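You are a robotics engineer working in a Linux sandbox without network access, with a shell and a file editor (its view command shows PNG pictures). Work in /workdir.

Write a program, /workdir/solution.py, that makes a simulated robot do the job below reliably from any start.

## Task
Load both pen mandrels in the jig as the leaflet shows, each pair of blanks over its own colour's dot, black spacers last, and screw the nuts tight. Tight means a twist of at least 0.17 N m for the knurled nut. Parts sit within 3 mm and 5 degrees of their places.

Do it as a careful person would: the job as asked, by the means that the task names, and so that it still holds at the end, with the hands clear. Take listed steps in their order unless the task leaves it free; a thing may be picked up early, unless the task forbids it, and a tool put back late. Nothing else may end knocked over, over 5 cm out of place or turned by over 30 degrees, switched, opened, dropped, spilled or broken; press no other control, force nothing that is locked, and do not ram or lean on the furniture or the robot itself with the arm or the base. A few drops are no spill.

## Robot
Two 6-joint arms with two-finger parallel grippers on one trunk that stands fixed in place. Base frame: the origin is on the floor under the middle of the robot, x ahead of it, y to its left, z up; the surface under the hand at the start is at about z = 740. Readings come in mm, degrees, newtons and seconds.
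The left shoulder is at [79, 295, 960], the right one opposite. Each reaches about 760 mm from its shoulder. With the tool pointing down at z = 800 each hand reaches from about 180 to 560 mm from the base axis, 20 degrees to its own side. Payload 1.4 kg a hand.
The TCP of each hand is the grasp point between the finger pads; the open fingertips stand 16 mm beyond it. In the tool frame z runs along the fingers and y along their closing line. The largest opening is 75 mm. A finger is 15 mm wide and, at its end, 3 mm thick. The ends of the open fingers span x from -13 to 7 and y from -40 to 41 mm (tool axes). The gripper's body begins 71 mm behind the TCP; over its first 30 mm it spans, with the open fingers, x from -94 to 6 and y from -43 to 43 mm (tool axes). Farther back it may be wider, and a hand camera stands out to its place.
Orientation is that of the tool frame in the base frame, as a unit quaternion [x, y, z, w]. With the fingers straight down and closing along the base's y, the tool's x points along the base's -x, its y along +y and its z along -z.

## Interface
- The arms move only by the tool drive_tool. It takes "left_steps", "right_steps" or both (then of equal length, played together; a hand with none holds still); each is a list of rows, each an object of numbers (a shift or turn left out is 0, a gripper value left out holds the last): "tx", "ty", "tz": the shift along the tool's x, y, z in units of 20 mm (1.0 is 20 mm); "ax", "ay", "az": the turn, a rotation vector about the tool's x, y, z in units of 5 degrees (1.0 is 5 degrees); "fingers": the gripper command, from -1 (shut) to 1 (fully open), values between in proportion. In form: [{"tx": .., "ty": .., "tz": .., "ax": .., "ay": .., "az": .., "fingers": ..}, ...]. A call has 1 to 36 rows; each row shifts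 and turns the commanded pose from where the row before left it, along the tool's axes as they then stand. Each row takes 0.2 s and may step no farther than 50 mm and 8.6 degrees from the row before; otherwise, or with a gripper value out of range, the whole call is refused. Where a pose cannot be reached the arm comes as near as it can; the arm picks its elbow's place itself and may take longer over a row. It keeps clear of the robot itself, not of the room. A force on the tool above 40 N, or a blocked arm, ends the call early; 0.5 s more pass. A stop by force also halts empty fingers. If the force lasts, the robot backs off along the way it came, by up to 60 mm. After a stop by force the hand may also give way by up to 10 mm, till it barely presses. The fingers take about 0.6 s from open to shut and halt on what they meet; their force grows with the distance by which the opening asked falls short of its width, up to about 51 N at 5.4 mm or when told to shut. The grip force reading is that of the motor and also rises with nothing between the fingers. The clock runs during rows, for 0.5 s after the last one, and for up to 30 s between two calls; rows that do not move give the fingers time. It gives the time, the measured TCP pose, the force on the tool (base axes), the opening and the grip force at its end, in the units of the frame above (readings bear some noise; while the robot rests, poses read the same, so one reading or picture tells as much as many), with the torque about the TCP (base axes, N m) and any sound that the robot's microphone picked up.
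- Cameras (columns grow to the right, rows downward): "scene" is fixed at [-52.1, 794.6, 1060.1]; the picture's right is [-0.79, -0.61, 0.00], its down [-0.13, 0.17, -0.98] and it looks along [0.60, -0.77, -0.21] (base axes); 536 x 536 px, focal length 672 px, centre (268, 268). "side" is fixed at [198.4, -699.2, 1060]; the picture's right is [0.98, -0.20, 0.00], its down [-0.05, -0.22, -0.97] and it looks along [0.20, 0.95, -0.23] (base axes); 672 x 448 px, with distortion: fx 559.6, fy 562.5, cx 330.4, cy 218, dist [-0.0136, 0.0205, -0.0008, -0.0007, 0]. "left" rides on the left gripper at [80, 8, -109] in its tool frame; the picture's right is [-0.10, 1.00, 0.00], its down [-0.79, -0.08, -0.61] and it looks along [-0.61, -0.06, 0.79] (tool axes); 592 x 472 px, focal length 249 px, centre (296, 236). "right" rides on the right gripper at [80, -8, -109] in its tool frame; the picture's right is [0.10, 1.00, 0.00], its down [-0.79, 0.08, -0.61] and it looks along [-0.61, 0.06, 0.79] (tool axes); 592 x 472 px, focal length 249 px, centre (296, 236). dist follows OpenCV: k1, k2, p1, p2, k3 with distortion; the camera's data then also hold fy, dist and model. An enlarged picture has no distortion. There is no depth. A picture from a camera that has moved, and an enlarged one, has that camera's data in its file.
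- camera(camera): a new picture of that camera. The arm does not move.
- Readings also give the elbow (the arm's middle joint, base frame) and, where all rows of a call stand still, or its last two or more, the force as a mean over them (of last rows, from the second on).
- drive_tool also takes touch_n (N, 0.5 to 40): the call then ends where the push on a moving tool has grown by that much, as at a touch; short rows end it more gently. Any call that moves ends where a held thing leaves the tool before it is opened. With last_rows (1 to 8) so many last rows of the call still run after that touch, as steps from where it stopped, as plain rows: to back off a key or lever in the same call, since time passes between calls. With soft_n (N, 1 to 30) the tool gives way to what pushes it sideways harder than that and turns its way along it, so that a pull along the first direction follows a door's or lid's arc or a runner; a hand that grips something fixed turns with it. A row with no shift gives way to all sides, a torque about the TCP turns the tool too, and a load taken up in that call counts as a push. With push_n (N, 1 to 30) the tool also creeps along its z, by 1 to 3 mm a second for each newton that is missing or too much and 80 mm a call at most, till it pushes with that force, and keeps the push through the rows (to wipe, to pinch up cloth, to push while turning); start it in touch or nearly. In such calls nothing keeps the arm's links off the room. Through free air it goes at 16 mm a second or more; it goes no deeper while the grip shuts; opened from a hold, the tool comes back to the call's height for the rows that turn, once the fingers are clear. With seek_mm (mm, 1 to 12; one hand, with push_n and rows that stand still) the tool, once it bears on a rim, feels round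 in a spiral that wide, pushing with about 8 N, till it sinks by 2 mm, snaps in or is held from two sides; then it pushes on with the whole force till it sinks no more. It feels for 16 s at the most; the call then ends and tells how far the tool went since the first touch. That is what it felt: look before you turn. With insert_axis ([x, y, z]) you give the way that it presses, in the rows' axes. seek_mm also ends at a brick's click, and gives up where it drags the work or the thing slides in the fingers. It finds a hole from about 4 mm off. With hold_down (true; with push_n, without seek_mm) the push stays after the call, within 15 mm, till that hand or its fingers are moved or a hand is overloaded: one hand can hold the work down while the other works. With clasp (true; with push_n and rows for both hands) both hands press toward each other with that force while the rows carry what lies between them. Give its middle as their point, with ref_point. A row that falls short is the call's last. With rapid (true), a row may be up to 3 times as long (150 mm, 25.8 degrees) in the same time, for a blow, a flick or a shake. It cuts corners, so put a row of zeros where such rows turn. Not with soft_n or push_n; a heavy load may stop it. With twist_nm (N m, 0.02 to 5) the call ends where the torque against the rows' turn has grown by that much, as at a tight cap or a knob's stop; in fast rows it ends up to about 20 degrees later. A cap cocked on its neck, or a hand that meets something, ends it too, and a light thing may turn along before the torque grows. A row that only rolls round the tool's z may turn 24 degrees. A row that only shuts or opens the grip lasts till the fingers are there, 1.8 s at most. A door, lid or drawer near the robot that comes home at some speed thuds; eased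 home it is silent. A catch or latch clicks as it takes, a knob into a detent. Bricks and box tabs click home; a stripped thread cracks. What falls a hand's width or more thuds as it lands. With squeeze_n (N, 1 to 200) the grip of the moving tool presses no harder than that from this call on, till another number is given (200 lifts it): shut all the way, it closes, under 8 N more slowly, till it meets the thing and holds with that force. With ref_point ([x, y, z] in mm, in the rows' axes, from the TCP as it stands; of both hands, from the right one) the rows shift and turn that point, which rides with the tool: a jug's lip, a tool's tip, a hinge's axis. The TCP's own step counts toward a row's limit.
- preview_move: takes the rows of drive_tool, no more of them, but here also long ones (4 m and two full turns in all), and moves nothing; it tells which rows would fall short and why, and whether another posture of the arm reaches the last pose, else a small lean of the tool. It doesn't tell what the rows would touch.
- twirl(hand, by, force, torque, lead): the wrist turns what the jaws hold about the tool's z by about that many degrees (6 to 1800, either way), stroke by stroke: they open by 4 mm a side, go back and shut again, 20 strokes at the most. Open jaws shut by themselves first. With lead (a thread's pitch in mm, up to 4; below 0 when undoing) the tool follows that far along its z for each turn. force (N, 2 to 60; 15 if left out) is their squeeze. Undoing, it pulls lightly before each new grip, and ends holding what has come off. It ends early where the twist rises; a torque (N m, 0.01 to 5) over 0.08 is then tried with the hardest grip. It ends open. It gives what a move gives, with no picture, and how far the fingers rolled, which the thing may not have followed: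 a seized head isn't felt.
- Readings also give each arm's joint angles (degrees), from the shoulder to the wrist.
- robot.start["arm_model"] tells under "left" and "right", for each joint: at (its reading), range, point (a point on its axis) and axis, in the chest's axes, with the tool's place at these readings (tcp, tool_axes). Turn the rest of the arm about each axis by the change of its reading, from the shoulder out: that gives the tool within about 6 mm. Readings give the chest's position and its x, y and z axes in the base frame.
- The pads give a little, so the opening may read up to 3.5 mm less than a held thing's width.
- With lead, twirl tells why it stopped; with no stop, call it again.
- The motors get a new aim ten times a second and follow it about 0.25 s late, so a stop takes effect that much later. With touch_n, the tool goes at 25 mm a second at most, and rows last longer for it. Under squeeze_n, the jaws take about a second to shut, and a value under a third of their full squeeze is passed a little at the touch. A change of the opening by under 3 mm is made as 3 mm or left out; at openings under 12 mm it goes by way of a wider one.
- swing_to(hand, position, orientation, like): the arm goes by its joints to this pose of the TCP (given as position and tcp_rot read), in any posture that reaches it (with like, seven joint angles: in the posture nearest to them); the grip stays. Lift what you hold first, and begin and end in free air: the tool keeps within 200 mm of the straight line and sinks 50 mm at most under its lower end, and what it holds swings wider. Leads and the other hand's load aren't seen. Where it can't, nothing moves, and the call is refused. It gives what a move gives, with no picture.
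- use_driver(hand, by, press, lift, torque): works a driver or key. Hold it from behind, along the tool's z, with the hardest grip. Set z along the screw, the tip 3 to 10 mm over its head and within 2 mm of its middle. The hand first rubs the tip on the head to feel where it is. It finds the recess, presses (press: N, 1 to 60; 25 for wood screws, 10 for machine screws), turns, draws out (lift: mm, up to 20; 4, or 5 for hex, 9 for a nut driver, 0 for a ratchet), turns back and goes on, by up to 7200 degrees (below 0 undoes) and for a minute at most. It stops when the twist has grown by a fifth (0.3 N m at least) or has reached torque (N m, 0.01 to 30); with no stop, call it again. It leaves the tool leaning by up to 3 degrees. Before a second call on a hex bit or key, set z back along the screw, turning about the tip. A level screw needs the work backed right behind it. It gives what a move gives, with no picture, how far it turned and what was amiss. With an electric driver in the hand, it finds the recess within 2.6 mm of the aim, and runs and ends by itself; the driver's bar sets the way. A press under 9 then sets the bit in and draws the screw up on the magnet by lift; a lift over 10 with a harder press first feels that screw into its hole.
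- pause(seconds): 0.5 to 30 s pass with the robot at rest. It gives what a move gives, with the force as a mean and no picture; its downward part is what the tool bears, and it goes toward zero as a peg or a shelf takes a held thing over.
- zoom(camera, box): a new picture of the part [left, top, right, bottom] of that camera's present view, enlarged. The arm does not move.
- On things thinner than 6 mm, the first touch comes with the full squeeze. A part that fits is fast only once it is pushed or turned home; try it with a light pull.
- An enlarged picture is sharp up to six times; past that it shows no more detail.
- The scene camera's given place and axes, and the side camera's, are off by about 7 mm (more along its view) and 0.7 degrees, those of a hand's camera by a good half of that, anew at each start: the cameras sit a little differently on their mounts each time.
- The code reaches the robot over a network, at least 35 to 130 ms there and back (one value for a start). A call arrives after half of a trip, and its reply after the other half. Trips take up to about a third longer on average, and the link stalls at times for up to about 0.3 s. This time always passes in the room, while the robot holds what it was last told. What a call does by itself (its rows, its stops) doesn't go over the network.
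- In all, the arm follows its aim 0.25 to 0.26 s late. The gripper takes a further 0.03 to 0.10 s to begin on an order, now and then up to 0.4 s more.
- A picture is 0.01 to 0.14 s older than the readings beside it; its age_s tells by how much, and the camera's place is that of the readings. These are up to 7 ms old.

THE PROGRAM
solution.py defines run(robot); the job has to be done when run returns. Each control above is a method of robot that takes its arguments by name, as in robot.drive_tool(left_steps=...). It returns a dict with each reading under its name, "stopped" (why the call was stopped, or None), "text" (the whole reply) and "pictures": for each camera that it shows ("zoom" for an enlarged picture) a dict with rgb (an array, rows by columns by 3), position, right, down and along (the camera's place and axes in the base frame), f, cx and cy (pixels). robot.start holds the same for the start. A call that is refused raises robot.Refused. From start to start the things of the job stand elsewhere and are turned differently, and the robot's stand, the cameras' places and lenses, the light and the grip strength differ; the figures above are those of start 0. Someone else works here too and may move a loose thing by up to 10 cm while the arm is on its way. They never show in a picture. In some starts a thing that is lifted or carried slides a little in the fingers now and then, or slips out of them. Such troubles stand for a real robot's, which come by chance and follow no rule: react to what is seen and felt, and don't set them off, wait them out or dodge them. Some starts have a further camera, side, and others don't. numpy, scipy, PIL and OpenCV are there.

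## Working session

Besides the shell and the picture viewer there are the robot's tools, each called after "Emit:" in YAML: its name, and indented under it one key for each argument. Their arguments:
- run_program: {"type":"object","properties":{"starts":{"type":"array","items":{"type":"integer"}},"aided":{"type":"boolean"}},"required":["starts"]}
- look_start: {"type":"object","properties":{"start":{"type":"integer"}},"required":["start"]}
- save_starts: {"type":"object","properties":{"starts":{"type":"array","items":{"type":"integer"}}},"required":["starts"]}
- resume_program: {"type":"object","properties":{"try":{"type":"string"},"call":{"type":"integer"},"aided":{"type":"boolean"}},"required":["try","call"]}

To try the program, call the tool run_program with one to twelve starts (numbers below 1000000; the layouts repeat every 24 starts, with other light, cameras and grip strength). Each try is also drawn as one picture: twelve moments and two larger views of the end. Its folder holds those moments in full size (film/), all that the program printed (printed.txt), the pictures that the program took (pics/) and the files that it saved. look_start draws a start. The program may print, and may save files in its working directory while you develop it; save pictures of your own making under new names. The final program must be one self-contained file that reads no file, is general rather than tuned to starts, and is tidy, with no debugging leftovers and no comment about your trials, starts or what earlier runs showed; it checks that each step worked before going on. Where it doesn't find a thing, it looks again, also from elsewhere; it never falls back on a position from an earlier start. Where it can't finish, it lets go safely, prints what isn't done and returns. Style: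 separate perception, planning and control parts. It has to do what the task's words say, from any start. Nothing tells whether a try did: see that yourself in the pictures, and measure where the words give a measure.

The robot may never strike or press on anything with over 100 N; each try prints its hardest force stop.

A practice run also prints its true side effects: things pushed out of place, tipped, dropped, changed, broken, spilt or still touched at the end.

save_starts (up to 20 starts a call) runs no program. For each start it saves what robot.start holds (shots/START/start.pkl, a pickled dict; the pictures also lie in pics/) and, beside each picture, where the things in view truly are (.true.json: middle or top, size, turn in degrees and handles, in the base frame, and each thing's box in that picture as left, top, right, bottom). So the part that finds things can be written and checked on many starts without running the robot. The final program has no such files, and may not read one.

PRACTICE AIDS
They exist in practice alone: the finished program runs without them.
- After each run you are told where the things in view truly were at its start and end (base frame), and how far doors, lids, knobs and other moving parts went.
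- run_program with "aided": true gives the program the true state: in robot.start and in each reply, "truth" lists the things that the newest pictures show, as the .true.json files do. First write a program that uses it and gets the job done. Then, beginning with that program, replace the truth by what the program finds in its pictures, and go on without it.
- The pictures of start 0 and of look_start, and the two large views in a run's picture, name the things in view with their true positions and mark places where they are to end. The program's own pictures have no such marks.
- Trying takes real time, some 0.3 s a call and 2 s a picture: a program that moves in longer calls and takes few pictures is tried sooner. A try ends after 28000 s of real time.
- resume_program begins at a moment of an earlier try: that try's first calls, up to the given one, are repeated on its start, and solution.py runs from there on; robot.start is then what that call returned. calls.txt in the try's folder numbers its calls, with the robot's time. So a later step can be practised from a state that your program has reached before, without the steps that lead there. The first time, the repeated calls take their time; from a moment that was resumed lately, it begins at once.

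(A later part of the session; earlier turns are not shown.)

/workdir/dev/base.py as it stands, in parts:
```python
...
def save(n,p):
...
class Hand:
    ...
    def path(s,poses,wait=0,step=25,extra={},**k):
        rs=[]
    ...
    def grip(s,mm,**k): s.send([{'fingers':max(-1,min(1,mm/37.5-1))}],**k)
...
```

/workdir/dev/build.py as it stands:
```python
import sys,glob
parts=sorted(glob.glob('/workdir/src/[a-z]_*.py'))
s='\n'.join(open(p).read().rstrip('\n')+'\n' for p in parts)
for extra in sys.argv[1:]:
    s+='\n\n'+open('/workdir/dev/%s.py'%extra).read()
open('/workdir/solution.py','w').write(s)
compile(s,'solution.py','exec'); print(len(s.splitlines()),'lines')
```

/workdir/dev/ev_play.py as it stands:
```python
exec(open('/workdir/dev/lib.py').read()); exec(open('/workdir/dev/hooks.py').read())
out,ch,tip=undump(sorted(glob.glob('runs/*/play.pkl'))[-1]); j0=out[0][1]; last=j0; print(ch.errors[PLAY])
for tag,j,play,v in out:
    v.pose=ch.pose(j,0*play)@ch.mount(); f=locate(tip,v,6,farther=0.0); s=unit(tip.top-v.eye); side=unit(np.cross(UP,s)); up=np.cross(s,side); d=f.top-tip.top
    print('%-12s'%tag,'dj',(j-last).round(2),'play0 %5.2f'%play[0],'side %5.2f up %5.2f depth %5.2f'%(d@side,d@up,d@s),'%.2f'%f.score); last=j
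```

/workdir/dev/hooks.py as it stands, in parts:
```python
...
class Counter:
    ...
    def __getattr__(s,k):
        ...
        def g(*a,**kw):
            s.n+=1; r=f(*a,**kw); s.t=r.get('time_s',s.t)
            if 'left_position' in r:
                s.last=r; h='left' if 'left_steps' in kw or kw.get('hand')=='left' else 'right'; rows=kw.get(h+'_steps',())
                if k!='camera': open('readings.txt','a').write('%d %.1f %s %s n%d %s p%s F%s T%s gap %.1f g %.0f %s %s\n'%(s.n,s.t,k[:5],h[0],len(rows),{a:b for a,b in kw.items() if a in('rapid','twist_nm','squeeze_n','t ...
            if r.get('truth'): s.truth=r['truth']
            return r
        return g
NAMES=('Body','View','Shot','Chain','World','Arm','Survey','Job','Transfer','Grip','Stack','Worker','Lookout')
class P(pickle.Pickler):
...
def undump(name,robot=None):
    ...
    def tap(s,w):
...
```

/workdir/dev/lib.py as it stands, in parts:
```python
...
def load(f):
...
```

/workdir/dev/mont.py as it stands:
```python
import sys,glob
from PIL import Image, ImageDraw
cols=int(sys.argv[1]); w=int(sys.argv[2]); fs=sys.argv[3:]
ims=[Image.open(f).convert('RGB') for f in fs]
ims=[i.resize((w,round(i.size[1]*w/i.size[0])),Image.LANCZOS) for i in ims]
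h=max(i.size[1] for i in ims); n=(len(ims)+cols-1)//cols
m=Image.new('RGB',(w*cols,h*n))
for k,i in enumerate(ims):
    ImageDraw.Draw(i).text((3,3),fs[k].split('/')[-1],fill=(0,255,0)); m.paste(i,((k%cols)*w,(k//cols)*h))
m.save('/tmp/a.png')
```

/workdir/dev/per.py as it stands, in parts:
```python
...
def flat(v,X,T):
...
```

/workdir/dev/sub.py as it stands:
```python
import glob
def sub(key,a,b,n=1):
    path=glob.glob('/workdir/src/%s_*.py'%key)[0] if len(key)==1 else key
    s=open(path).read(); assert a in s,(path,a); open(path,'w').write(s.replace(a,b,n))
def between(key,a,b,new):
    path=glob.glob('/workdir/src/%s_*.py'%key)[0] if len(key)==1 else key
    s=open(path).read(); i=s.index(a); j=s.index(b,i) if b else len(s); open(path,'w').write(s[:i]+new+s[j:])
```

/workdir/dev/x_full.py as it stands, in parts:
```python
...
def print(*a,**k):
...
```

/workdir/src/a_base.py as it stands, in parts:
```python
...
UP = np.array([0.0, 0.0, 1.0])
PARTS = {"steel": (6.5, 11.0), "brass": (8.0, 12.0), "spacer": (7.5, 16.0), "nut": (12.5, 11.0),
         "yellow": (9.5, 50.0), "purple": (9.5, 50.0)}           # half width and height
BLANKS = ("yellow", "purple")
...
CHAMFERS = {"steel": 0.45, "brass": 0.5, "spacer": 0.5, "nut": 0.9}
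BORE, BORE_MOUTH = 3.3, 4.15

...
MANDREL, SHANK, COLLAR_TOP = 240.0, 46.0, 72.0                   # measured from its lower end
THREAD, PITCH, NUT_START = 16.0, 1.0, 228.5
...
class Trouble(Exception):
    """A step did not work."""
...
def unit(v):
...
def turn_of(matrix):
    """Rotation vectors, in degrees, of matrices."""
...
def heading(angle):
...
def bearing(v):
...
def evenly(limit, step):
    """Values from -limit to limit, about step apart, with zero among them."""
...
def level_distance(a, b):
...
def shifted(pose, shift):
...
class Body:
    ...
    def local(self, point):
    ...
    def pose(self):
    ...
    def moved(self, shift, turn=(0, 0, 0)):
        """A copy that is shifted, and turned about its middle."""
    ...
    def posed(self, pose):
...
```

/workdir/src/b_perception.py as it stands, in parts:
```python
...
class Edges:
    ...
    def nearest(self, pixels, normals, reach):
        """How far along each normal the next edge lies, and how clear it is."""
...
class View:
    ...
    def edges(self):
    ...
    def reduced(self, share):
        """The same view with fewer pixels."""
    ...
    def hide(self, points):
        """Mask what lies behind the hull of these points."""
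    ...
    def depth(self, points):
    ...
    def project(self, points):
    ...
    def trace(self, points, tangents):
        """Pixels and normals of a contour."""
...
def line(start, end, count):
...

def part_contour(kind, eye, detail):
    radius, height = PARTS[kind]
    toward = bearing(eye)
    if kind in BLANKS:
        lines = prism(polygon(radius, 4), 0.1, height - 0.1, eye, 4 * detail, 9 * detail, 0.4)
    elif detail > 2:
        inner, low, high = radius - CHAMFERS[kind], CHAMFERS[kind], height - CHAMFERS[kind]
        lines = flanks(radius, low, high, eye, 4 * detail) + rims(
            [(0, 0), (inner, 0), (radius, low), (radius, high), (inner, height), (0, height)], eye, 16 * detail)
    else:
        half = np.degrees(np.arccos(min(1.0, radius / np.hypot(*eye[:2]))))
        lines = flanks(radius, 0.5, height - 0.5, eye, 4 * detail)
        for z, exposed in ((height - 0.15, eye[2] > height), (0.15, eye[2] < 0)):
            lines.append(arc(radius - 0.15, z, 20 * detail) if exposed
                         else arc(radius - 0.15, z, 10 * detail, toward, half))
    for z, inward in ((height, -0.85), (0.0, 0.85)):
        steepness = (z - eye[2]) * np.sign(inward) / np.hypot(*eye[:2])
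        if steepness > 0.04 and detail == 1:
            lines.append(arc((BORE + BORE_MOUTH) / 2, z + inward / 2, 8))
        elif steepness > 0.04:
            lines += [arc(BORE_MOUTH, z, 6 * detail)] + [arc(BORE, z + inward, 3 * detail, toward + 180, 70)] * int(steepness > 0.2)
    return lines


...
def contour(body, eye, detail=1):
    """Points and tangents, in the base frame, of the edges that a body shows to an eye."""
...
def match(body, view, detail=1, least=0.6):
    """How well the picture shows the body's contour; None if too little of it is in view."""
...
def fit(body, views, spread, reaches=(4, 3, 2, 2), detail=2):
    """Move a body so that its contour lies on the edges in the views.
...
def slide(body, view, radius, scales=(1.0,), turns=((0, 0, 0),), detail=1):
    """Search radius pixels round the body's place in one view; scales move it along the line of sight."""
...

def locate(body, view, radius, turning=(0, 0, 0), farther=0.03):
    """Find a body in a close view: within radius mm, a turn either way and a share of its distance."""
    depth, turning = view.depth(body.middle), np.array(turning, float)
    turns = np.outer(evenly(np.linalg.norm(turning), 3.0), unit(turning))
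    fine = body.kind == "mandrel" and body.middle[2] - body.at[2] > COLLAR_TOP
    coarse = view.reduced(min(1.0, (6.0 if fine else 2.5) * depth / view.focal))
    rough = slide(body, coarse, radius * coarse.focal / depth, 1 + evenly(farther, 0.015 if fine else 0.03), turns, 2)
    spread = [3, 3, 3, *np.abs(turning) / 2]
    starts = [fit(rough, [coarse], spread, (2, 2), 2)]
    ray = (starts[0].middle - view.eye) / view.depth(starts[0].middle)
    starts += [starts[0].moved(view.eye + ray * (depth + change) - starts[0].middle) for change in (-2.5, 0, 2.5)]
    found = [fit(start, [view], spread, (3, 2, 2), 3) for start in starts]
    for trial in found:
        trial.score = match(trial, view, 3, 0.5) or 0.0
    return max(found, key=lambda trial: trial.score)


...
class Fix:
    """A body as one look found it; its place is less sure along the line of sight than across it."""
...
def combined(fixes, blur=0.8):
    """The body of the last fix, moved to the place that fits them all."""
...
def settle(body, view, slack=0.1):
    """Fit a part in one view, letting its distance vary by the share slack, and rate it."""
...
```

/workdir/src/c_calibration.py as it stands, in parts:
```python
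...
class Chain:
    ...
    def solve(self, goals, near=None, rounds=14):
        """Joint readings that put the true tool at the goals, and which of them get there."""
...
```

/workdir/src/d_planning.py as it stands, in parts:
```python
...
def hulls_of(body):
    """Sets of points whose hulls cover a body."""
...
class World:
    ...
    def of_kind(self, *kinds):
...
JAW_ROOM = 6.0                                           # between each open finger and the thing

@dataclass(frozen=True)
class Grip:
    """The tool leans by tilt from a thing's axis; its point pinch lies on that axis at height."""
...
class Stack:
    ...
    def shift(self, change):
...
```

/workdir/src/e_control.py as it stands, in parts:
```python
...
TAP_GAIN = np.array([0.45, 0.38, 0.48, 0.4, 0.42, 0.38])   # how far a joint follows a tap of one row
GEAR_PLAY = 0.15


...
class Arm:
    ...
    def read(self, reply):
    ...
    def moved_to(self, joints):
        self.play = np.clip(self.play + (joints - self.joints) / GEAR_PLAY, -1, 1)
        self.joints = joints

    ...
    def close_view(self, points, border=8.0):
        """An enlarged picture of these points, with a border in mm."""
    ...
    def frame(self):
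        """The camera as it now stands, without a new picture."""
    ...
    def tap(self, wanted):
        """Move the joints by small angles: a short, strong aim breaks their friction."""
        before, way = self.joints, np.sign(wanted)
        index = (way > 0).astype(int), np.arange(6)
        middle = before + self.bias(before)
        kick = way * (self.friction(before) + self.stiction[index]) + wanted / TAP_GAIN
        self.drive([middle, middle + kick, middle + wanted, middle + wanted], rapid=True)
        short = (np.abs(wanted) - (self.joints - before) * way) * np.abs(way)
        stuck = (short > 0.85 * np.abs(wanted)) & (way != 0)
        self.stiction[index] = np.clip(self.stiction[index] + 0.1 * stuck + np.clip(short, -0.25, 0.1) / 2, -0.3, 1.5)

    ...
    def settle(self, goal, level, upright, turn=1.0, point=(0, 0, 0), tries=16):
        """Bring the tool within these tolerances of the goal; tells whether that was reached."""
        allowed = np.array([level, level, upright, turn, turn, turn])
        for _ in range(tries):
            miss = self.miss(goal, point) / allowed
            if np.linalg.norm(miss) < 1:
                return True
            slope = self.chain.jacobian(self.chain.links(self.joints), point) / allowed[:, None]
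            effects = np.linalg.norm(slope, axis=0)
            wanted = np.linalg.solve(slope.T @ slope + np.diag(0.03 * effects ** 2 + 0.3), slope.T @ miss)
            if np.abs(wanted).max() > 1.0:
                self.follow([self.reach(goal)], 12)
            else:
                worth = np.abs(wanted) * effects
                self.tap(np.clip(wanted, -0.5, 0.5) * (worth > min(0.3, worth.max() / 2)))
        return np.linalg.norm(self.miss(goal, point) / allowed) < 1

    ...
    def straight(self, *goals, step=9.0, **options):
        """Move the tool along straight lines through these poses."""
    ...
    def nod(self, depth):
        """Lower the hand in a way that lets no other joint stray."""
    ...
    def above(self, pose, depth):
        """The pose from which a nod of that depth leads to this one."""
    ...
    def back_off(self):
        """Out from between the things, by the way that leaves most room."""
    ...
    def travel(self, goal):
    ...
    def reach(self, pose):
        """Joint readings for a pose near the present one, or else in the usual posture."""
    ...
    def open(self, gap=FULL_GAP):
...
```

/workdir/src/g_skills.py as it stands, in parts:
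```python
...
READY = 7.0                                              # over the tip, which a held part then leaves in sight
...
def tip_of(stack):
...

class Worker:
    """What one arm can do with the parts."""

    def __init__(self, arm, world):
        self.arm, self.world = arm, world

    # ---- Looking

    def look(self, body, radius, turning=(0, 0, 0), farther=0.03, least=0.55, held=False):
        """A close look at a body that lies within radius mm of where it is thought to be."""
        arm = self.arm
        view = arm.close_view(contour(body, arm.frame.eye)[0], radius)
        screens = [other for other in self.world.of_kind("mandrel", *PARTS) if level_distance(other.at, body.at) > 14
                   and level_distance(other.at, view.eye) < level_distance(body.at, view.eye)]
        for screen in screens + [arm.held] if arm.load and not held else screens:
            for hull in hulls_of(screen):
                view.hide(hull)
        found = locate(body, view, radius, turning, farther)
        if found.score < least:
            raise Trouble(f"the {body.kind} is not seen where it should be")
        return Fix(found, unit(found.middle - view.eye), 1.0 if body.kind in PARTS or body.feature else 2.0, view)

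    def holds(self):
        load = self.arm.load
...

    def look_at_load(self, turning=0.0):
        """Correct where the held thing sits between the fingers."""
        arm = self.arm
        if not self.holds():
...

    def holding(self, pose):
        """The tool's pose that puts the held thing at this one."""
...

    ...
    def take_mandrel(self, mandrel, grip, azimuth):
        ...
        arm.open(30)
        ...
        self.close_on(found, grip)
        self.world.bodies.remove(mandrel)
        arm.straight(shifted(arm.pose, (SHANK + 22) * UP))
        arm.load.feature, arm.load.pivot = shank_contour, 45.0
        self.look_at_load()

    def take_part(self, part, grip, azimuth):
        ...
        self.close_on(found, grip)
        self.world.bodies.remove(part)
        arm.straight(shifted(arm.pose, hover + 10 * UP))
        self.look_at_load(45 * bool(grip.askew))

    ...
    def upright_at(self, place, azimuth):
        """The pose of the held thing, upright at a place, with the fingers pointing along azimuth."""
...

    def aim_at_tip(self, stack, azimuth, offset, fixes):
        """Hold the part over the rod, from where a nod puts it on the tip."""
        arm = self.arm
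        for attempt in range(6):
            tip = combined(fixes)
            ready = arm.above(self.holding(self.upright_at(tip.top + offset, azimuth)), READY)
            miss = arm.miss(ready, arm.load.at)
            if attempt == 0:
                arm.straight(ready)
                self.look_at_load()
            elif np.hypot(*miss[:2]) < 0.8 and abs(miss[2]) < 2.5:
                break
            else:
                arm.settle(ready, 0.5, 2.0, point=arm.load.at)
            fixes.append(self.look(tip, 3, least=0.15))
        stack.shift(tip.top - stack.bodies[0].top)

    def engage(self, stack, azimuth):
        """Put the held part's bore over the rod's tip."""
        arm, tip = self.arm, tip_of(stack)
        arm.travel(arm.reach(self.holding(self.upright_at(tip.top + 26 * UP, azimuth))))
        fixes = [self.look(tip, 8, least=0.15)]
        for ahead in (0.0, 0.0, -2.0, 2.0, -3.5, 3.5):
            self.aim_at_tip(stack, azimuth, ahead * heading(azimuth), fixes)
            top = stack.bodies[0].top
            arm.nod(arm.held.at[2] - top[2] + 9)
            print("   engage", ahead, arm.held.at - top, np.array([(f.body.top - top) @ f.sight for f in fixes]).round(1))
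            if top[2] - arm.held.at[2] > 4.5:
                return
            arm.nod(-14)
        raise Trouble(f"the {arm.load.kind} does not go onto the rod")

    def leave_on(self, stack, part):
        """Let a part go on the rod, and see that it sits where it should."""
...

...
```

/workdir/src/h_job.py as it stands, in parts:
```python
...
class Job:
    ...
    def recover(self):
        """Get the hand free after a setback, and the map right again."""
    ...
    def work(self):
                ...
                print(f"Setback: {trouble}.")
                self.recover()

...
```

```bash
cd /workdir && python3 dev/ev_play.py
```

```text
[-0.17 -0.06 -0.03 -0.06 -0.11 -0.07]
  see 1 mandrel [-0.02  0.88 -0.37] [ 0. -0. -0.] 0.73
start        dj [0. 0. 0. 0. 0. 0.] play0 -1.00 side  0.82 up -0.45 depth -0.17 0.73
  see 2 mandrel [ 0.28 -0.31 -0.11] [ 0. -0. -0.] 0.72
tap0 0.15    dj [ 0.23 -0.02 -0.04 -0.    0.09  0.07] play0  0.52 side -0.20 up  0.02 depth  0.38 0.72
  see 3 mandrel [-0.02 -0.54  0.2 ] [ 0. -0. -0.] 0.76
tap0 0.15    dj [ 0.15 -0.08  0.05 -0.01 -0.    0.02] play0  0.68 side -0.52 up  0.24 depth  0.07 0.76
  see 4 mandrel [ 0.11 -0.44  0.07] [ 0. -0. -0.] 0.71
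tap0 0.15    dj [ 0.21  0.02 -0.02  0.02 -0.   -0.  ] play0  0.68 side -0.39 up  0.14 depth  0.20 0.71
  see 5 mandrel [0.09 0.01 0.08] [ 0. -0. -0.] 0.74
tap0 -0.15   dj [-0.1  -0.01 -0.01  0.02  0.   -0.01] play0  0.05 side  0.04 up  0.11 depth  0.05 0.74
  see 6 mandrel [-0.22 -0.32  0.12] [ 0. -0.  0.] 0.75
tap0 -0.15   dj [-0.04 -0.01  0.04 -0.04  0.04  0.01] play0 -0.20 side -0.37 up  0.07 depth -0.14 0.75
  see 7 mandrel [ 0.02 -0.67  0.05] [ 0. -0. -0.] 0.77
tap0 -0.15   dj [-0.04 -0.01 -0.01  0.01 -0.   -0.01] play0 -0.45 side -0.63 up  0.12 depth  0.20 0.77
  see 8 mandrel [ 0.35 -0.62 -0.1 ] [ 0. -0. -0.] 0.66
tap0 0.30    dj [ 0.36  0.1  -0.09  0.01 -0.04 -0.01] play0  0.64 side -0.48 up  0.08 depth  0.52 0.66
  see 9 mandrel [ 0.16 -0.9   0.03] [ 0. -0. -0.] 0.70
tap0 0.30    dj [ 0.36 -0.11  0.1  -0.04  0.03  0.03] play0  0.82 side -0.82 up  0.17 depth  0.37 0.70
  see 10 mandrel [ 0.09 -1.17  0.11] [ 0. -0. -0.] 0.64
tap0 -0.30   dj [-0.37 -0.01 -0.01  0.02 -0.02 -0.01] play0 -1.00 side -1.09 up  0.26 depth  0.37 0.64
  see 11 mandrel [ 0.05 -1.21  0.11] [ 0. -0. -0.] 0.63
tap0 0.10    dj [ 0.02  0.01 -0.02  0.   -0.01 -0.01] play0 -0.85 side -1.14 up  0.25 depth  0.35 0.63
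  see 12 mandrel [ 0.24 -0.7  -0.02] [ 0. -0. -0.] 0.62
tap0 -0.10   dj [-0.07 -0.    0.   -0.01  0.02  0.01] play0 -1.00 side -0.59 up  0.13 depth  0.43 0.62
  see 13 mandrel [ 0.12 -1.33  0.  ] [ 0. -0. -0.] 0.62
tap0 0.10    dj [ 0.09 -0.01  0.01 -0.   -0.01 -0.  ] play0 -0.39 side -1.23 up  0.18 depth  0.48 0.62
  see 14 mandrel [ 0.46 -1.02 -0.17] [ 0. -0. -0.] 0.71
tap0 -0.30   dj [-0.22  0.04 -0.03 -0.01  0.04  0.  ] play0 -1.00 side -0.83 up  0.10 depth  0.77 0.71
  see 15 mandrel [-0.12 -1.17 -0.05] [ 0. -0. -0.] 0.70
tap4 0.40    dj [ 0.02 -0.04  0.06 -0.03  0.49 -0.02] play0 -0.89 side -1.15 up  0.03 depth  0.25 0.70
  see 16 mandrel [-0.14 -1.1  -0.03] [ 0. -0.  0.] 0.72
tap4 -0.40   dj [-0.04 -0.04  0.03  0.01 -0.22 -0.01] play0 -1.00 side -1.09 up  0.04 depth  0.20 0.72
  see 17 mandrel [-0.03 -0.71 -0.12] [ 0. -0. -0.] 0.74
tap4 0.40    dj [-0.04  0.04 -0.03 -0.01  0.39 -0.04] play0 -1.00 side -0.68 up -0.05 depth  0.22 0.74
  see 18 mandrel [ 0.35 -1.09 -0.08] [ 0. -0. -0.] 0.74
tap4 0.40    dj [ 0.07  0.01 -0.04 -0.    0.66  0.11] play0 -0.54 side -0.93 up  0.16 depth  0.66 0.74
  see 19 mandrel [ 0.04 -0.71  0.27] [ 0. -0. -0.] 0.73
tap4 -0.40   dj [-0.07 -0.02 -0.05  0.09 -0.32 -0.1 ] play0 -1.00 side -0.66 up  0.34 depth  0.15 0.73
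  see 20 mandrel [ 0.07 -0.8   0.08] [ 0. -0. -0.] 0.74
tap4 -0.40   dj [ 0.03  0.    0.04 -0.06 -0.23  0.03] play0 -0.80 side -0.74 up  0.19 depth  0.27 0.74
  see 21 mandrel [-0.1  -0.65  0.07] [ 0. -0. -0.] 0.73
tap3 0.40    dj [-0.02  0.01 -0.02  0.14  0.01  0.02] play0 -0.91 side -0.64 up  0.10 depth  0.08 0.73
  see 22 mandrel [ 0.15 -0.42  0.05] [ 0. -0. -0.] 0.71
tap3 -0.40   dj [-0.03 -0.03  0.02 -0.46  0.01 -0.02] play0 -1.00 side -0.34 up  0.14 depth  0.24 0.71
  see 23 mandrel [ 0.02 -0.77  0.41] [ 0. -0.  0.] 0.65
nod -8.00    dj [ 0.05 -1.37  0.02 -0.02 -0.03 -0.01] play0 -0.66 side -0.72 up  0.48 depth  0.08 0.65
  see 24 mandrel [-0.1  -0.28 -0.45] [ 0. -0. -0.] 0.72
nod 8.00     dj [-0.06  0.95 -0.02  0.03  0.02  0.02] play0 -1.00 side -0.30 up -0.43 depth  0.15 0.72
  see 25 mandrel [-0.05 -1.5  -0.58] [ 0. -0. -0.] 0.62
glide0 0.60  dj [ 0.67  0.02  0.11 -0.09  0.04  0.03] play0  0.60 side -1.44 up -0.40 depth  0.58 0.62
  see 26 mandrel [-0.29  1.1  -0.7 ] [ 0. -0. -0.] 0.63
glide0 -0.60 dj [-0.52  0.02 -0.01  0.02 -0.02 -0.07] play0 -1.00 side  0.95 up -0.88 depth -0.33 0.63
  see 27 mandrel [ 0.09  1.04 -0.65] [ 0. -0. -0.] 0.70
glide0 -0.60 dj [-0.57  0.06 -0.08  0.03 -0.   -0.  ] play0 -1.00 side  1.01 up -0.70 depth -0.01 0.70
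  see 28 mandrel [ 0.29 -1.61 -0.71] [ 0. -0. -0.] 0.68
glide0 0.60  dj [ 0.74  0.02  0.03 -0.03  0.06  0.05] play0  0.76 side -1.45 up -0.39 depth  0.97 0.68
  see 29 mandrel [ 0.19 -0.95 -0.04] [ 0. -0.  0.] 0.73
tap4 0.40    dj [-0.12 -0.05 -0.06  0.06  0.46 -0.07] play0 -0.06 side -0.84 up  0.13 depth  0.46 0.73
  see 30 mandrel [ 0.37 -0.42 -0.07] [ 0. -0.  0.] 0.73
tap4 -0.40   dj [-0.08  0.    0.   -0.04 -0.2   0.04] play0 -0.56 side -0.28 up  0.11 depth  0.48 0.73
  see 31 mandrel [ 0.13 -0.02 -0.16] [ 0. -0. -0.] 0.72
tap4 0.40    dj [-0.04 -0.03  0.03  0.02  0.27 -0.01] play0 -0.81 side  0.02 up -0.10 depth  0.18 0.72
  see 32 mandrel [-0.03 -0.44 -0.17] [ 0. -0. -0.] 0.70
tap4 -0.40   dj [ 0.05 -0.05  0.06 -0.02 -0.38  0.02] play0 -0.46 side -0.43 up -0.12 depth  0.16 0.70
  see 33 mandrel [-0.03  0.25  0.69] [ 0. -0. -0.] 0.56
nod -8.00    dj [-0.06 -1.46 -0.15  0.06 -0.02  0.  ] play0 -0.87 side  0.23 up  0.59 depth -0.37 0.56
  see 34 mandrel [-0.25 -0.01 -0.7 ] [ 0. -0. -0.] 0.71
nod 8.00     dj [ 0.02  0.9   0.16 -0.08  0.01 -0.01] play0 -0.77 side -0.09 up -0.74 depth  0.04 0.71
  see 35 mandrel [ 0.13 -0.29 -0.07] [ 0. -0.  0.] 0.62
tap5 0.40    dj [ 0.05 -0.05 -0.04  0.01  0.02  0.32] play0 -0.44 side -0.24 up  0.01 depth  0.22 0.62
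  see 36 mandrel [-0.51 -0.76  0.36] [ 0. -0.  0.] 0.71
tap5 -0.40   dj [ 0.07 -0.08  0.03  0.05  0.01 -0.35] play0  0.01 side -0.88 up  0.24 depth -0.36 0.71
  see 37 mandrel [ 0.14 -0.92  0.01] [ 0. -0.  0.] 0.69
pause        dj [ 0.   -0.01  0.02 -0.02  0.    0.  ] play0  0.02 side -0.84 up  0.17 depth  0.39 0.69
```

```bash
cd /workdir && python3 - <<'E'
exec(open('/workdir/dev/lib.py').read()); exec(open('/workdir/dev/hooks.py').read())
L={l[1]:l for l in undump('runs/032_start0/sees.pkl')}; ims=[]
for n in (34,71,98,15):
    _,n,b,f,v,a,k=L[n]; c=v.project(f.top).astype(int); s=int(13*v.focal/v.depth(f.top))
    img=(255*(v.rgb/255.)**.6).astype(np.uint8); k=440/(2*s); im=cv2.resize(img[max(c[1]-s,0):c[1]+s,c[0]-s:c[0]+s],None,fx=k,fy=k,interpolation=cv2.INTER_CUBIC)
    ims.append(np.pad(im,((0,460-im.shape[0]),(0,0),(0,0)))[::-1,::-1]); print(f.kind,k*v.focal/v.depth(f.top))
Image.fromarray(np.hstack(ims)).save('/tmp/a.png')
E
```

```text
purple 16.985046117872358
yellow 16.93752789128573
brass 16.93689647797427
steel 16.985105628971432
```

View /tmp/a.png

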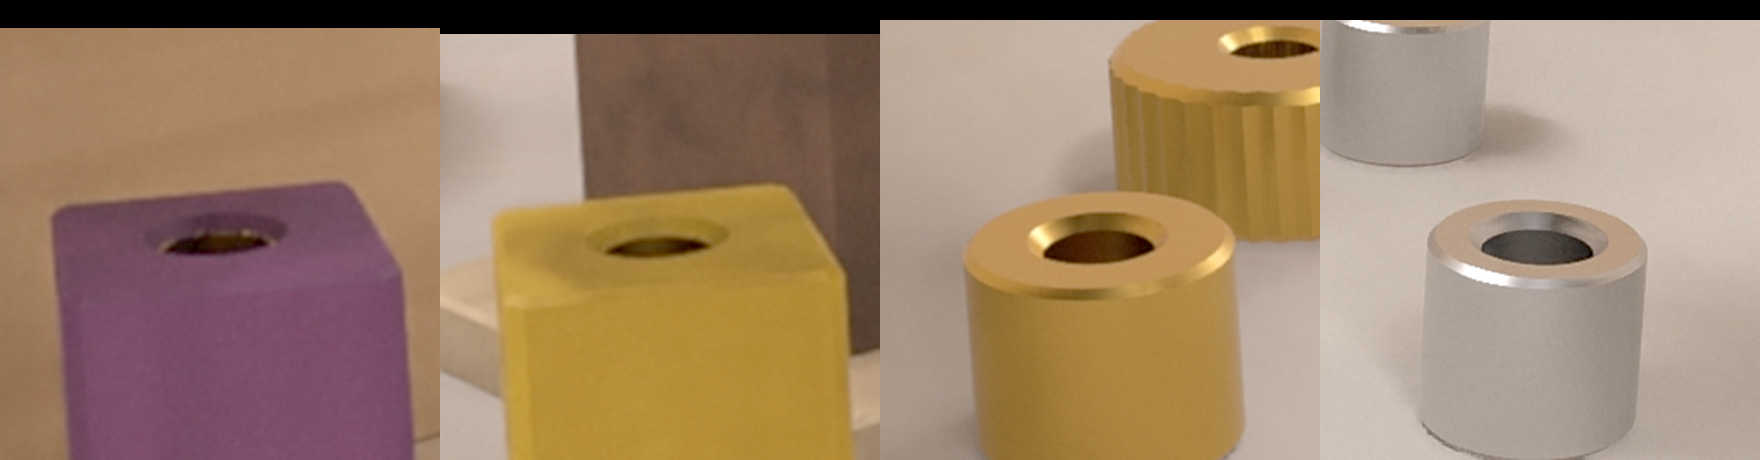

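```bash
cd /workdir && python3 - <<'E'
exec(open('/workdir/dev/lib.py').read()); exec(open('/workdir/dev/hooks.py').read())
L=undump('runs/031_start0/log.pkl'); J=undump('runs/031_start0/job.pkl'); ch=J.arms[0].chain
for l in L:
    if l[7]=='mandrel' and l[0]=='glide': print(len(l[3]),'goal',ch.pose(l[3][-1])[:3,3],'err',l[5]-l[3][-1],ch.pose(l[5])[:3,3]-ch.pose(l[3][-1])[:3,3])
S={l[1]:l for l in undump('runs/031_start0/sees.pkl')}
for n in (9,10,11): print(n,S[n][2].at,S[n][3].at,S[n][4].eye)
E
python3 dev/mont.py 3 590 runs/031_start0/pics/116_zoom.png runs/031_start0/pics/121_zoom.png runs/031_start0/end.png
```

```text
9 goal [475.98 352.05 927.71] err [-0.04 -0.16  0.42 -0.02  0.06  0.05] [-2.06  0.34 -1.57]
15 goal [457.19 129.21 930.06] err [0.03 0.03 0.23 0.13 0.09 0.13] [-1.53  0.37 -2.25]
9 goal [399.85  59.83 930.06] err [-0.02 -0.08 -0.27  0.45  0.08  0.1 ] [0.37 0.07 0.95]
9 goal [481.93  49.7  927.92] err [ 0.04 -0.02  0.24  0.28  0.15  0.13] [-1.7   0.93 -2.48]
3 goal [481.73  49.69 916.83] err [ 0.06 -0.07 -0.18  0.41 -0.27 -0.08] [-0.75 -0.99  0.56]
6 goal [481.73  49.69 891.84] err [ 0.02 -0.13 -0.15  0.31 -0.05  0.02] [-0.04 -0.39  1.11]
8 goal [481.73  49.69 853.84] err [ 0.14 -1.27  0.2  -0.11 -0.09  0.07] [ 0.38 -1.98  9.61]
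5 goal [481.51  49.45 853.83] err [-0.18 -1.04  0.09 -0.54 -1.05 -0.19] [ 1.51 -2.57  9.97]
7 goal [481.96  49.9  853.84] err [-0.09 -0.68  0.21 -0.9   0.19  1.01] [ 2.26 -0.58  7.16]
10 goal [481.32  49.19 853.83] err [ 0.03 -0.2   0.02 -0.86 -0.22 -0.17] [ 1.72 -2.03  4.4 ]
9 goal [544.8 352.  925.6] err [ 0.11  0.21  0.03 -1.11  0.05  0.05] [ 2.67 -0.28  1.53]
7 goal [547.41 352.81 976.59] err [-0.   -0.28 -0.03 -0.95  0.23  0.05] [2.48 1.15 5.53]
5 goal [ 548.07  353.04 1017.68] err [ 0.01 -0.22  0.63 -1.55  0.03  0.01] [1.59 0.33 2.03]
26 goal [ 205.    551.05 1055.  ] err [-0.01 -0.32  0.08 -0.22 -0.02 -0.15] [-0.02  0.19  1.3 ]
9 [549.79 351.25 752.84] [547.43 351.7  753.07] [419.05 385.41 839.49]
10 [552.25 352.47 822.56] [555.04 351.37 819.7 ] [420.1  385.79 907.51]
11 [555.   353.11 914.31] [556.4  356.08 920.24] [422.34 386.32 998.51]Traceback (most recent call last):
  File "/workdir/dev/mont.py", line 4, in <module>
    ims=[Image.open(f).convert('RGB') for f in fs]
         ~~~~~~~~~~^^^
    fp = builtins.open(filename, "rb")
FileNotFoundError: [Errno 2] No such file or directory: 'runs/031_start0/pics/116_zoom.png'
```

View /tmp/a.png

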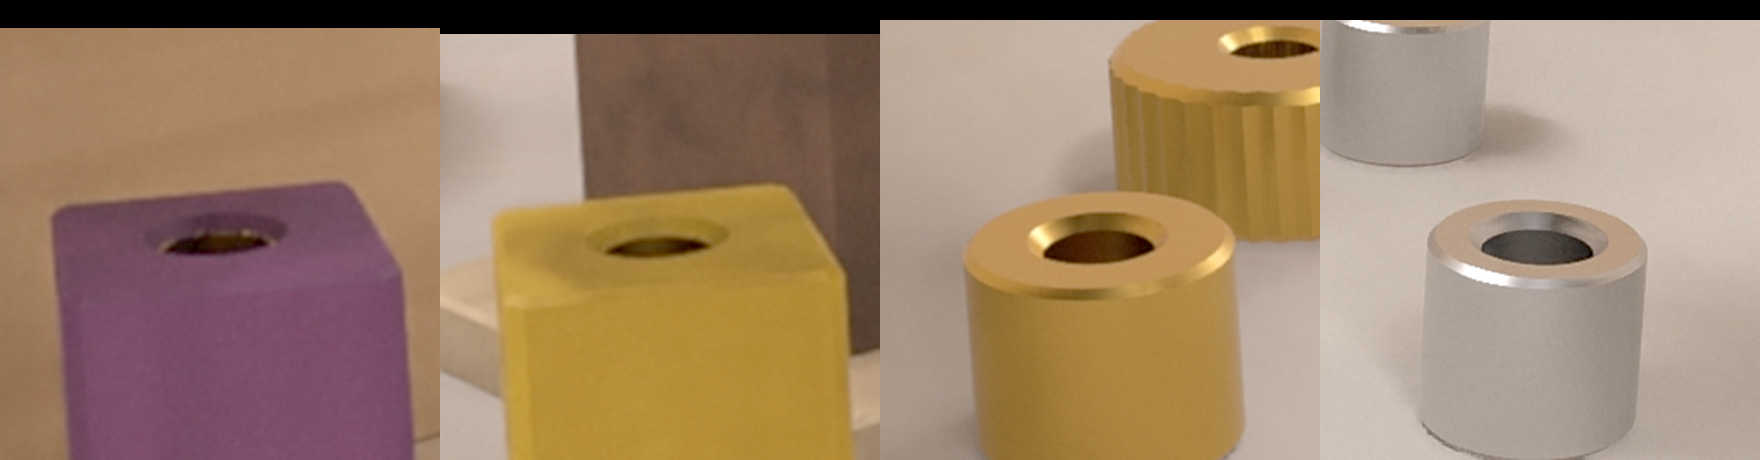

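```bash
cd /workdir && cat > dev/ev_tip.py <<'E'
exec(open('/workdir/dev/lib.py').read()); _l=locate; exec(open('/workdir/dev/hooks.py').read()); locate=_l
L=[l for f in sys.argv[1:] for l in undump(f+'/sees.pkl') if l[2].kind=='mandrel' and l[2].pivot and l[2].pivot>200]
bad=0; t=time.time(); D=[]
for _,n,b,f,v,a,k in L:
    g=locate(b,v,max(a[0],5),*a[1:]); s=unit(g.middle-v.eye); side=unit(np.cross(UP,s)); best=g
    for ds,dz,dd in product((-.6,0,.6),(-1,-.5,0,.5,1),(-2,2)):
        h=fit(g.moved(ds*side+dz*UP+dd*s),[v],[3,3,3,0,0,0],(3,2,2),3); h.score=match(h,v,3,.5) or 0
        if h.score>best.score: best=h
    d=best.top-g.top; D.append([best.score-g.score,d@side,d@s])
    if best.score-g.score>.06 or best.score<.4: print(n,'%.2f -> %.2f best %.2f'%(f.score,g.score,best.score),'side %.2f depth %.2f z %.2f'%(d@side,d@s,d[2]))
print(len(L),np.sqrt(np.mean(np.square(D),0)),time.time()-t)
E
python3 dev/ev_tip.py runs/032_start0
cat > dev/ev_blank.py <<'E'
exec(open('/workdir/dev/lib.py').read()); _l=locate; exec(open('/workdir/dev/hooks.py').read()); locate=_l
L=[l for f in sys.argv[1:] for l in undump(f+'/sees.pkl') if l[2].kind in BLANKS]
def outline(corners,eye,spacing):
    rays=corners-eye; ahead=unit(rays.mean(0)); side=unit(np.cross(UP,ahead)); flat=rays@np.c_[side,np.cross(ahead,side)]/(rays@ahead)[:,None]
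    ring=corners[cv2.convexHull(flat.astype(np.float32),returnPoints=False).ravel()]
    return [line(a,b,int(np.linalg.norm(b-a)/spacing)) for a,b in zip(ring,np.roll(ring,-1,0)) if np.linalg.norm(b-a)>2*spacing]
for cv,ch in ((0.01,0.01),(.6,.6),(.8,.8),(1,1),(1.2,.6),(1.2,1.2),(1.6,.8),(1.5,1.5)):
    oc=np.array([[sx*a,sy*b] for sx in(1,-1) for sy in(1,-1) for a,b in((9.5,9.5-cv),(9.5-cv,9.5))]); C=np.vstack([np.c_[oc*k,np.full(8,z)] for k,z in((1-ch/9.5,0),(1,ch),(1,50-ch),(1-ch/9.5,50))]); R=[]
    for _,n,b,f,v,a,k in L:
        g=fit(replace(f,feature=lambda eye,d:outline(C,eye,1.3)),[v],[3,3,3,2,2,4],(5,3,2,2),3); p,t=contour(g,v.eye,3); gap,w=v.edges.nearest(*v.trace(p,t),3)
        R.append([match(g,v,3),np.sqrt((w*np.minimum(gap,1.5)**2).sum()/w.sum()),(g.at-f.at)@unit(f.at-v.eye),np.degrees(np.arccos(g.axes[2,2]))])
    print(cv,ch,np.mean(R,0).round(3),np.std(R,0)[2:])
E
python3 dev/ev_blank.py runs/032_start0
```

```text
37 0.18 -> 0.18 best 0.44 side -0.66 depth -1.52 z 1.19
42 0.48 -> 0.48 best 0.55 side 0.04 depth 2.36 z -1.16
50 0.48 -> 0.48 best 0.65 side 0.68 depth 2.81 z -1.40
63 0.42 -> 0.42 best 0.54 side 0.02 depth -1.10 z 0.11
67 0.47 -> 0.47 best 0.60 side 0.39 depth -2.19 z 0.57
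84 0.59 -> 0.59 best 0.68 side 0.01 depth 2.28 z -1.07
85 0.52 -> 0.52 best 0.62 side -0.00 depth 2.38 z -1.75
49 [0.06 0.16 1.08] 12.995044708251953
0.01 0.01 [0.88 0.61 0.75 0.69] [0.44 0.52]
0.6 0.6 [ 0.93  0.47 -0.21  0.73] [0.5  0.35]
0.8 0.8 [ 0.93  0.5  -0.52  1.3 ] [0.64 0.67]
1 1 [ 0.93  0.52 -0.79  1.4 ] [0.77 0.75]
1.2 0.6 [ 0.94  0.44 -0.26  0.83] [0.46 0.44]
1.2 1.2 [ 0.93  0.55 -0.99  1.47] [0.77 0.79]
1.6 0.8 [ 0.93  0.45 -0.55  1.27] [0.61 0.67]
1.5 1.5 [ 0.93  0.54 -0.94  1.4 ] [0.38 0.88]
```

```bash
cd /workdir && python3 - <<'E'
import sys; sys.path.insert(0,'/workdir/dev')
from sub import *
sub('dev/hooks.py',"not a.startswith(('left_','right_','chest'))","not a.startswith(('left','right','chest'))")
# ---- perception
sub('a','''BORE, BORE_MOUTH''','''BLANK_CHAMFERS = (1.1, 0.6)                              # along it, and round its ends
BORE, BORE_MOUTH''')
sub('b','''def part_contour(kind, eye, detail):
    radius, height = PARTS[kind]
    toward = bearing(eye)
    if kind in BLANKS:
''','''def outline(corners, eye, spacing):
    """The lines that bound a convex shape."""
    rays = corners - eye
    ahead = unit(rays.mean(0))
    flat = rays @ np.linalg.svd(ahead[None])[2][1:].T / (rays @ ahead)[:, None]
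    ring = corners[cv2.convexHull(flat.astype(np.float32), returnPoints=False).ravel()]
    counts = (np.linalg.norm(np.roll(ring, -1, 0) - ring, axis=1) / spacing).astype(int)
    return [line(a, b, count) for a, b, count in zip(ring, np.roll(ring, -1, 0), counts) if count > 1]


def part_contour(kind, eye, detail):
    radius, height = PARTS[kind]
    toward = bearing(eye)
    if kind in BLANKS and detail > 2:
        side, end = BLANK_CHAMFERS
        section = np.array([(x * a, y * b) for x, y in product((1, -1), repeat=2)
                            for a, b in ((radius, radius - side), (radius - side, radius))])
        lines = outline(np.vstack([np.c_[section * (1 - inset / radius), np.full(8, z)] for inset, z
                                   in ((end, 0), (0, end), (0, height - end), (end, height))]), eye, 1.3)
    elif kind in BLANKS:
''')
between('b','def locate(','@dataclass\nclass Fix','''def locate(body, view, radius, turning=(0, 0, 0), farther=0.03, tipping=0.0):
    """Find a body in a close view: within radius mm, a turn either way and a share of its distance."""
    depth, turning = view.depth(body.middle), np.array(turning, float)
    turns = np.outer(evenly(np.linalg.norm(turning), 3.0), unit(turning))
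    thread = body.kind == "mandrel" and (body.pivot or 0) > MANDREL - THREAD
    coarse = view.reduced(min(1.0, (6.0 if thread else 2.5) * depth / view.focal))
    rough = slide(body, coarse, radius * coarse.focal / depth, 1 + evenly(farther, 0.015 if thread else 0.03), turns, 2)
    spread = [3, 3, 3, *np.maximum(np.abs(turning) / 2, [tipping, tipping, 0])]
    first = fit(rough, [coarse], spread, (2, 2), 2)
    ray = (first.middle - view.eye) / view.depth(first.middle)
    starts = [first] + [first.moved(view.eye + ray * (depth + change) - first.middle) for change in (-2.5, 0, 2.5)]
    for _ in range(1 + 2 * thread):                      # a fit may lock onto a thread's wrong turn
        found = [fit(start, [view], spread, (3, 2, 2), 3) for start in starts]
        for trial in found:
            trial.score = match(trial, view, 3, 0.5) or 0.0
        best = max(found, key=lambda trial: trial.score)
        starts = [best] + [best.moved(view.axes @ [side, rise * PITCH, 0] + ray * change)
                           for side, rise, change in product((-0.4, 0.4), (-1, 0, 1), (-2.2, 2.2))]
    return best


''')
# ---- control
sub('e','''        self.play = np.clip(self.play + (joints - self.joints) / GEAR_PLAY, -1, 1)
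''','''        change = joints - self.joints
        self.play = np.clip(self.play + change * (np.abs(change) > READING_NOISE) / GEAR_PLAY, -1, 1)
''')
sub('e','GEAR_PLAY = 0.15\n','GEAR_PLAY, READING_NOISE = 0.15, 0.1\n')
sub('e','''        short = (np.abs(wanted)''','''        self.play[0] = 0.0                               # the jolt leaves the first joint anywhere in its play
        short = (np.abs(wanted)''')
between('e','            effects = np.linalg.norm(slope','            if np.abs(wanted).max() > 1.0:','''            effects = np.linalg.norm(slope, axis=0)
            for held_still in (1e6, 0.0):                # the first joint has most play, so it is spared if it can be
                wanted = np.linalg.solve(slope.T @ slope + np.diag(0.03 * effects ** 2 + 0.3 + held_still * np.eye(6)[0]),
                                         slope.T @ miss)
                if np.linalg.norm(miss - slope @ wanted) < 0.8:
                    break
''')
sub('e',"if np.abs(wanted).max() > 1.0:","if np.abs(wanted[:3]).max() > 1.0 or np.abs(wanted).max() > 2.0:")
sub('e',"self.tap(np.clip(wanted, -0.5, 0.5)","self.tap(np.clip(wanted, -0.6, 0.6)")
# ---- skills
between('g','    def look(self, body','    def holds(self):','''    def look(self, body, radius, turning=(0, 0, 0), farther=0.03, least=0.55, held=False):
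        """A close look at a body that lies within radius mm of where it is thought to be."""
        arm = self.arm
        view = arm.close_view(contour(body, arm.frame.eye)[0], radius)
        screens = [other for other in self.world.of_kind("mandrel", *PARTS) if level_distance(other.at, body.at) > 14
                   and level_distance(other.at, view.eye) < level_distance(body.at, view.eye)]
        for screen in screens + [arm.held] if arm.load and not held else screens:
            for hull in hulls_of(screen):
                view.hide(hull)
        found = locate(body, view, radius, turning, farther, 1.5 * (held and body.height > 30))
        if found.score < least:
            raise Unseen(f"the {body.kind} is not seen where it should be")
        return Fix(found, unit(found.middle - view.eye), 1.0 if body.kind in PARTS or body.feature else 2.0, view)

''')
sub('g','class Worker:','''class Unseen(Trouble):
    """A look did not show what it should."""


class Worker:''')
between('g','    def look_at_load(self','    def holding(','''    def find_load(self, turning):
        """Look for the held thing where it was, then where it may have slid to."""
        held, pads = self.arm.held, self.arm.pose[:3, 1]
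        with suppress(Unseen):
            fix = self.look(held, 6, turning * held.axes[:, 2], farther=0.0, least=0.6, held=True)
            found = combined([Fix(held, fix.sight, 0.5), replace(fix, along=1.0)], 0.5)
            return found.moved(np.cross(fix.sight, np.cross(fix.body.middle - found.middle, fix.sight)))
        for slid in (10, 35, 60) if held.kind == "mandrel" else (5,):
            with suppress(Unseen):
                rough = self.look(held.moved(-slid * held.axes[:, 2]), 15, 18 * pads, least=0.4, held=True).body
                return self.look(rough, 4, 4 * pads, least=0.45, held=True).body
        raise Unseen(f"the {held.kind} is not seen in the hand")

    def look_at_load(self, turning=0.0):
        """Correct where the held thing sits between the fingers."""
        arm = self.arm
        if not self.holds():
            raise Trouble(f"the {arm.load.kind} is not in the hand")
        found = self.find_load(turning)
        print("   load", (found.at - arm.held.at).round(1), turn_of(found.axes @ arm.held.axes.T).round(1), "%.2f" % found.score)
        arm.load = found.posed(np.linalg.inv(arm.pose) @ found.pose)

    def lift(self, body, grip, height, turning=0.0):
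        """Raise a thing just gripped; if it has slid in the fingers, set it back."""
        arm = self.arm
        self.world.bodies.remove(body)
        arm.straight(shifted(arm.pose, height * UP))
        self.look_at_load(turning)
        if arm.load.local(grip.pinch)[2] > (grip.height + 15 if body.kind == "mandrel" else body.height + 1.5):
            arm.straight(shifted(arm.pose, min(body.at[2] - arm.held.at[2], 0) * UP), step=7)
            arm.open(arm.gap + 2 * JAW_ROOM)
            self.world.bodies.append(body)
            arm.back_off()
            raise Retry(f"the {body.kind} slid in the fingers")

''')
sub('g','class Worker:','''class Retry(Trouble):
    """A step did not work, but all is as it was before it."""


class Worker:''')
sub('g','''        self.world.bodies.remove(mandrel)
        arm.straight(shifted(arm.pose, (SHANK + 22) * UP))
        arm.load.feature, arm.load.pivot = shank_contour, 45.0
        self.look_at_load()''','''        arm.load.feature, arm.load.pivot = shank_contour, 45.0
        self.lift(mandrel, grip, SHANK + 22)''')
sub('g','''        self.world.bodies.remove(part)
        arm.straight(shifted(arm.pose, hover + 10 * UP))
        self.look_at_load(45 * bool(grip.askew))''','''        self.lift(part, grip, hover[2] + 10, 45 * bool(grip.askew))''')
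between('g','    def aim_at_tip(','    def leave_on(','''    def aim_at_tip(self, stack, azimuth, offset, fixes):
        """Hold the part over the rod, from where a nod puts it on the tip."""
        arm = self.arm
        for attempt in range(8):
            tip = combined(fixes)
            ready = arm.above(self.holding(self.upright_at(tip.top + offset, azimuth)), READY)
            miss = arm.miss(ready, arm.load.at)
            if attempt == 0:
                arm.straight(ready)
                self.look_at_load()
            elif np.hypot(*miss[:2]) < 0.7 + 0.05 * attempt and abs(miss[2]) < 2.5:
                break
            else:
                arm.settle(ready, 0.55, 2.0, 2.0, point=arm.load.at, tries=8)
            fixes.append(self.look(tip, 5, least=0.25))
        stack.shift(tip.top - stack.bodies[0].top)

    def engage(self, stack, azimuth):
        """Put the held part's bore over the rod's tip; a part that meets the tip slides ahead on it."""
        arm = self.arm
        arm.travel(arm.reach(self.holding(self.upright_at(stack.bodies[0].top + 26 * UP, azimuth))))
        for ahead in (-0.4, -1.5, -0.4, -3.0, 1.5):
            fixes = [self.look(tip_of(stack), 8, least=0.25)]
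            self.aim_at_tip(stack, azimuth, ahead * heading(azimuth), fixes)
            top = stack.bodies[0].top
            arm.nod(arm.held.at[2] - top[2] + 9)
            print("   engage", ahead, arm.held.at - top, np.array([(f.body.top - top) @ f.sight for f in fixes]).round(1))
            if top[2] - arm.held.at[2] > 4.5:
                return
            arm.nod(-16)
        raise Trouble(f"the {arm.load.kind} does not go onto the rod")

''')
sub('h','''                self.recover()''','''                if not isinstance(trouble, Retry):
                    self.recover()''')
sub('dev/hooks.py',"NAMES=('Body',","NAMES=('Fix','Body',")
E
python3 dev/ev_tip.py runs/032_start0; python3 dev/build.py hooks x_full
```

```text
50 0.48 -> 0.48 best 0.65 side 0.68 depth 2.30 z -1.20
63 0.42 -> 0.41 best 0.54 side 0.02 depth -0.83 z -0.00
67 0.47 -> 0.43 best 0.52 side 0.42 depth -1.35 z 0.12
49 [0.04 0.13 0.75] 26.23508071899414
2545 lines
```

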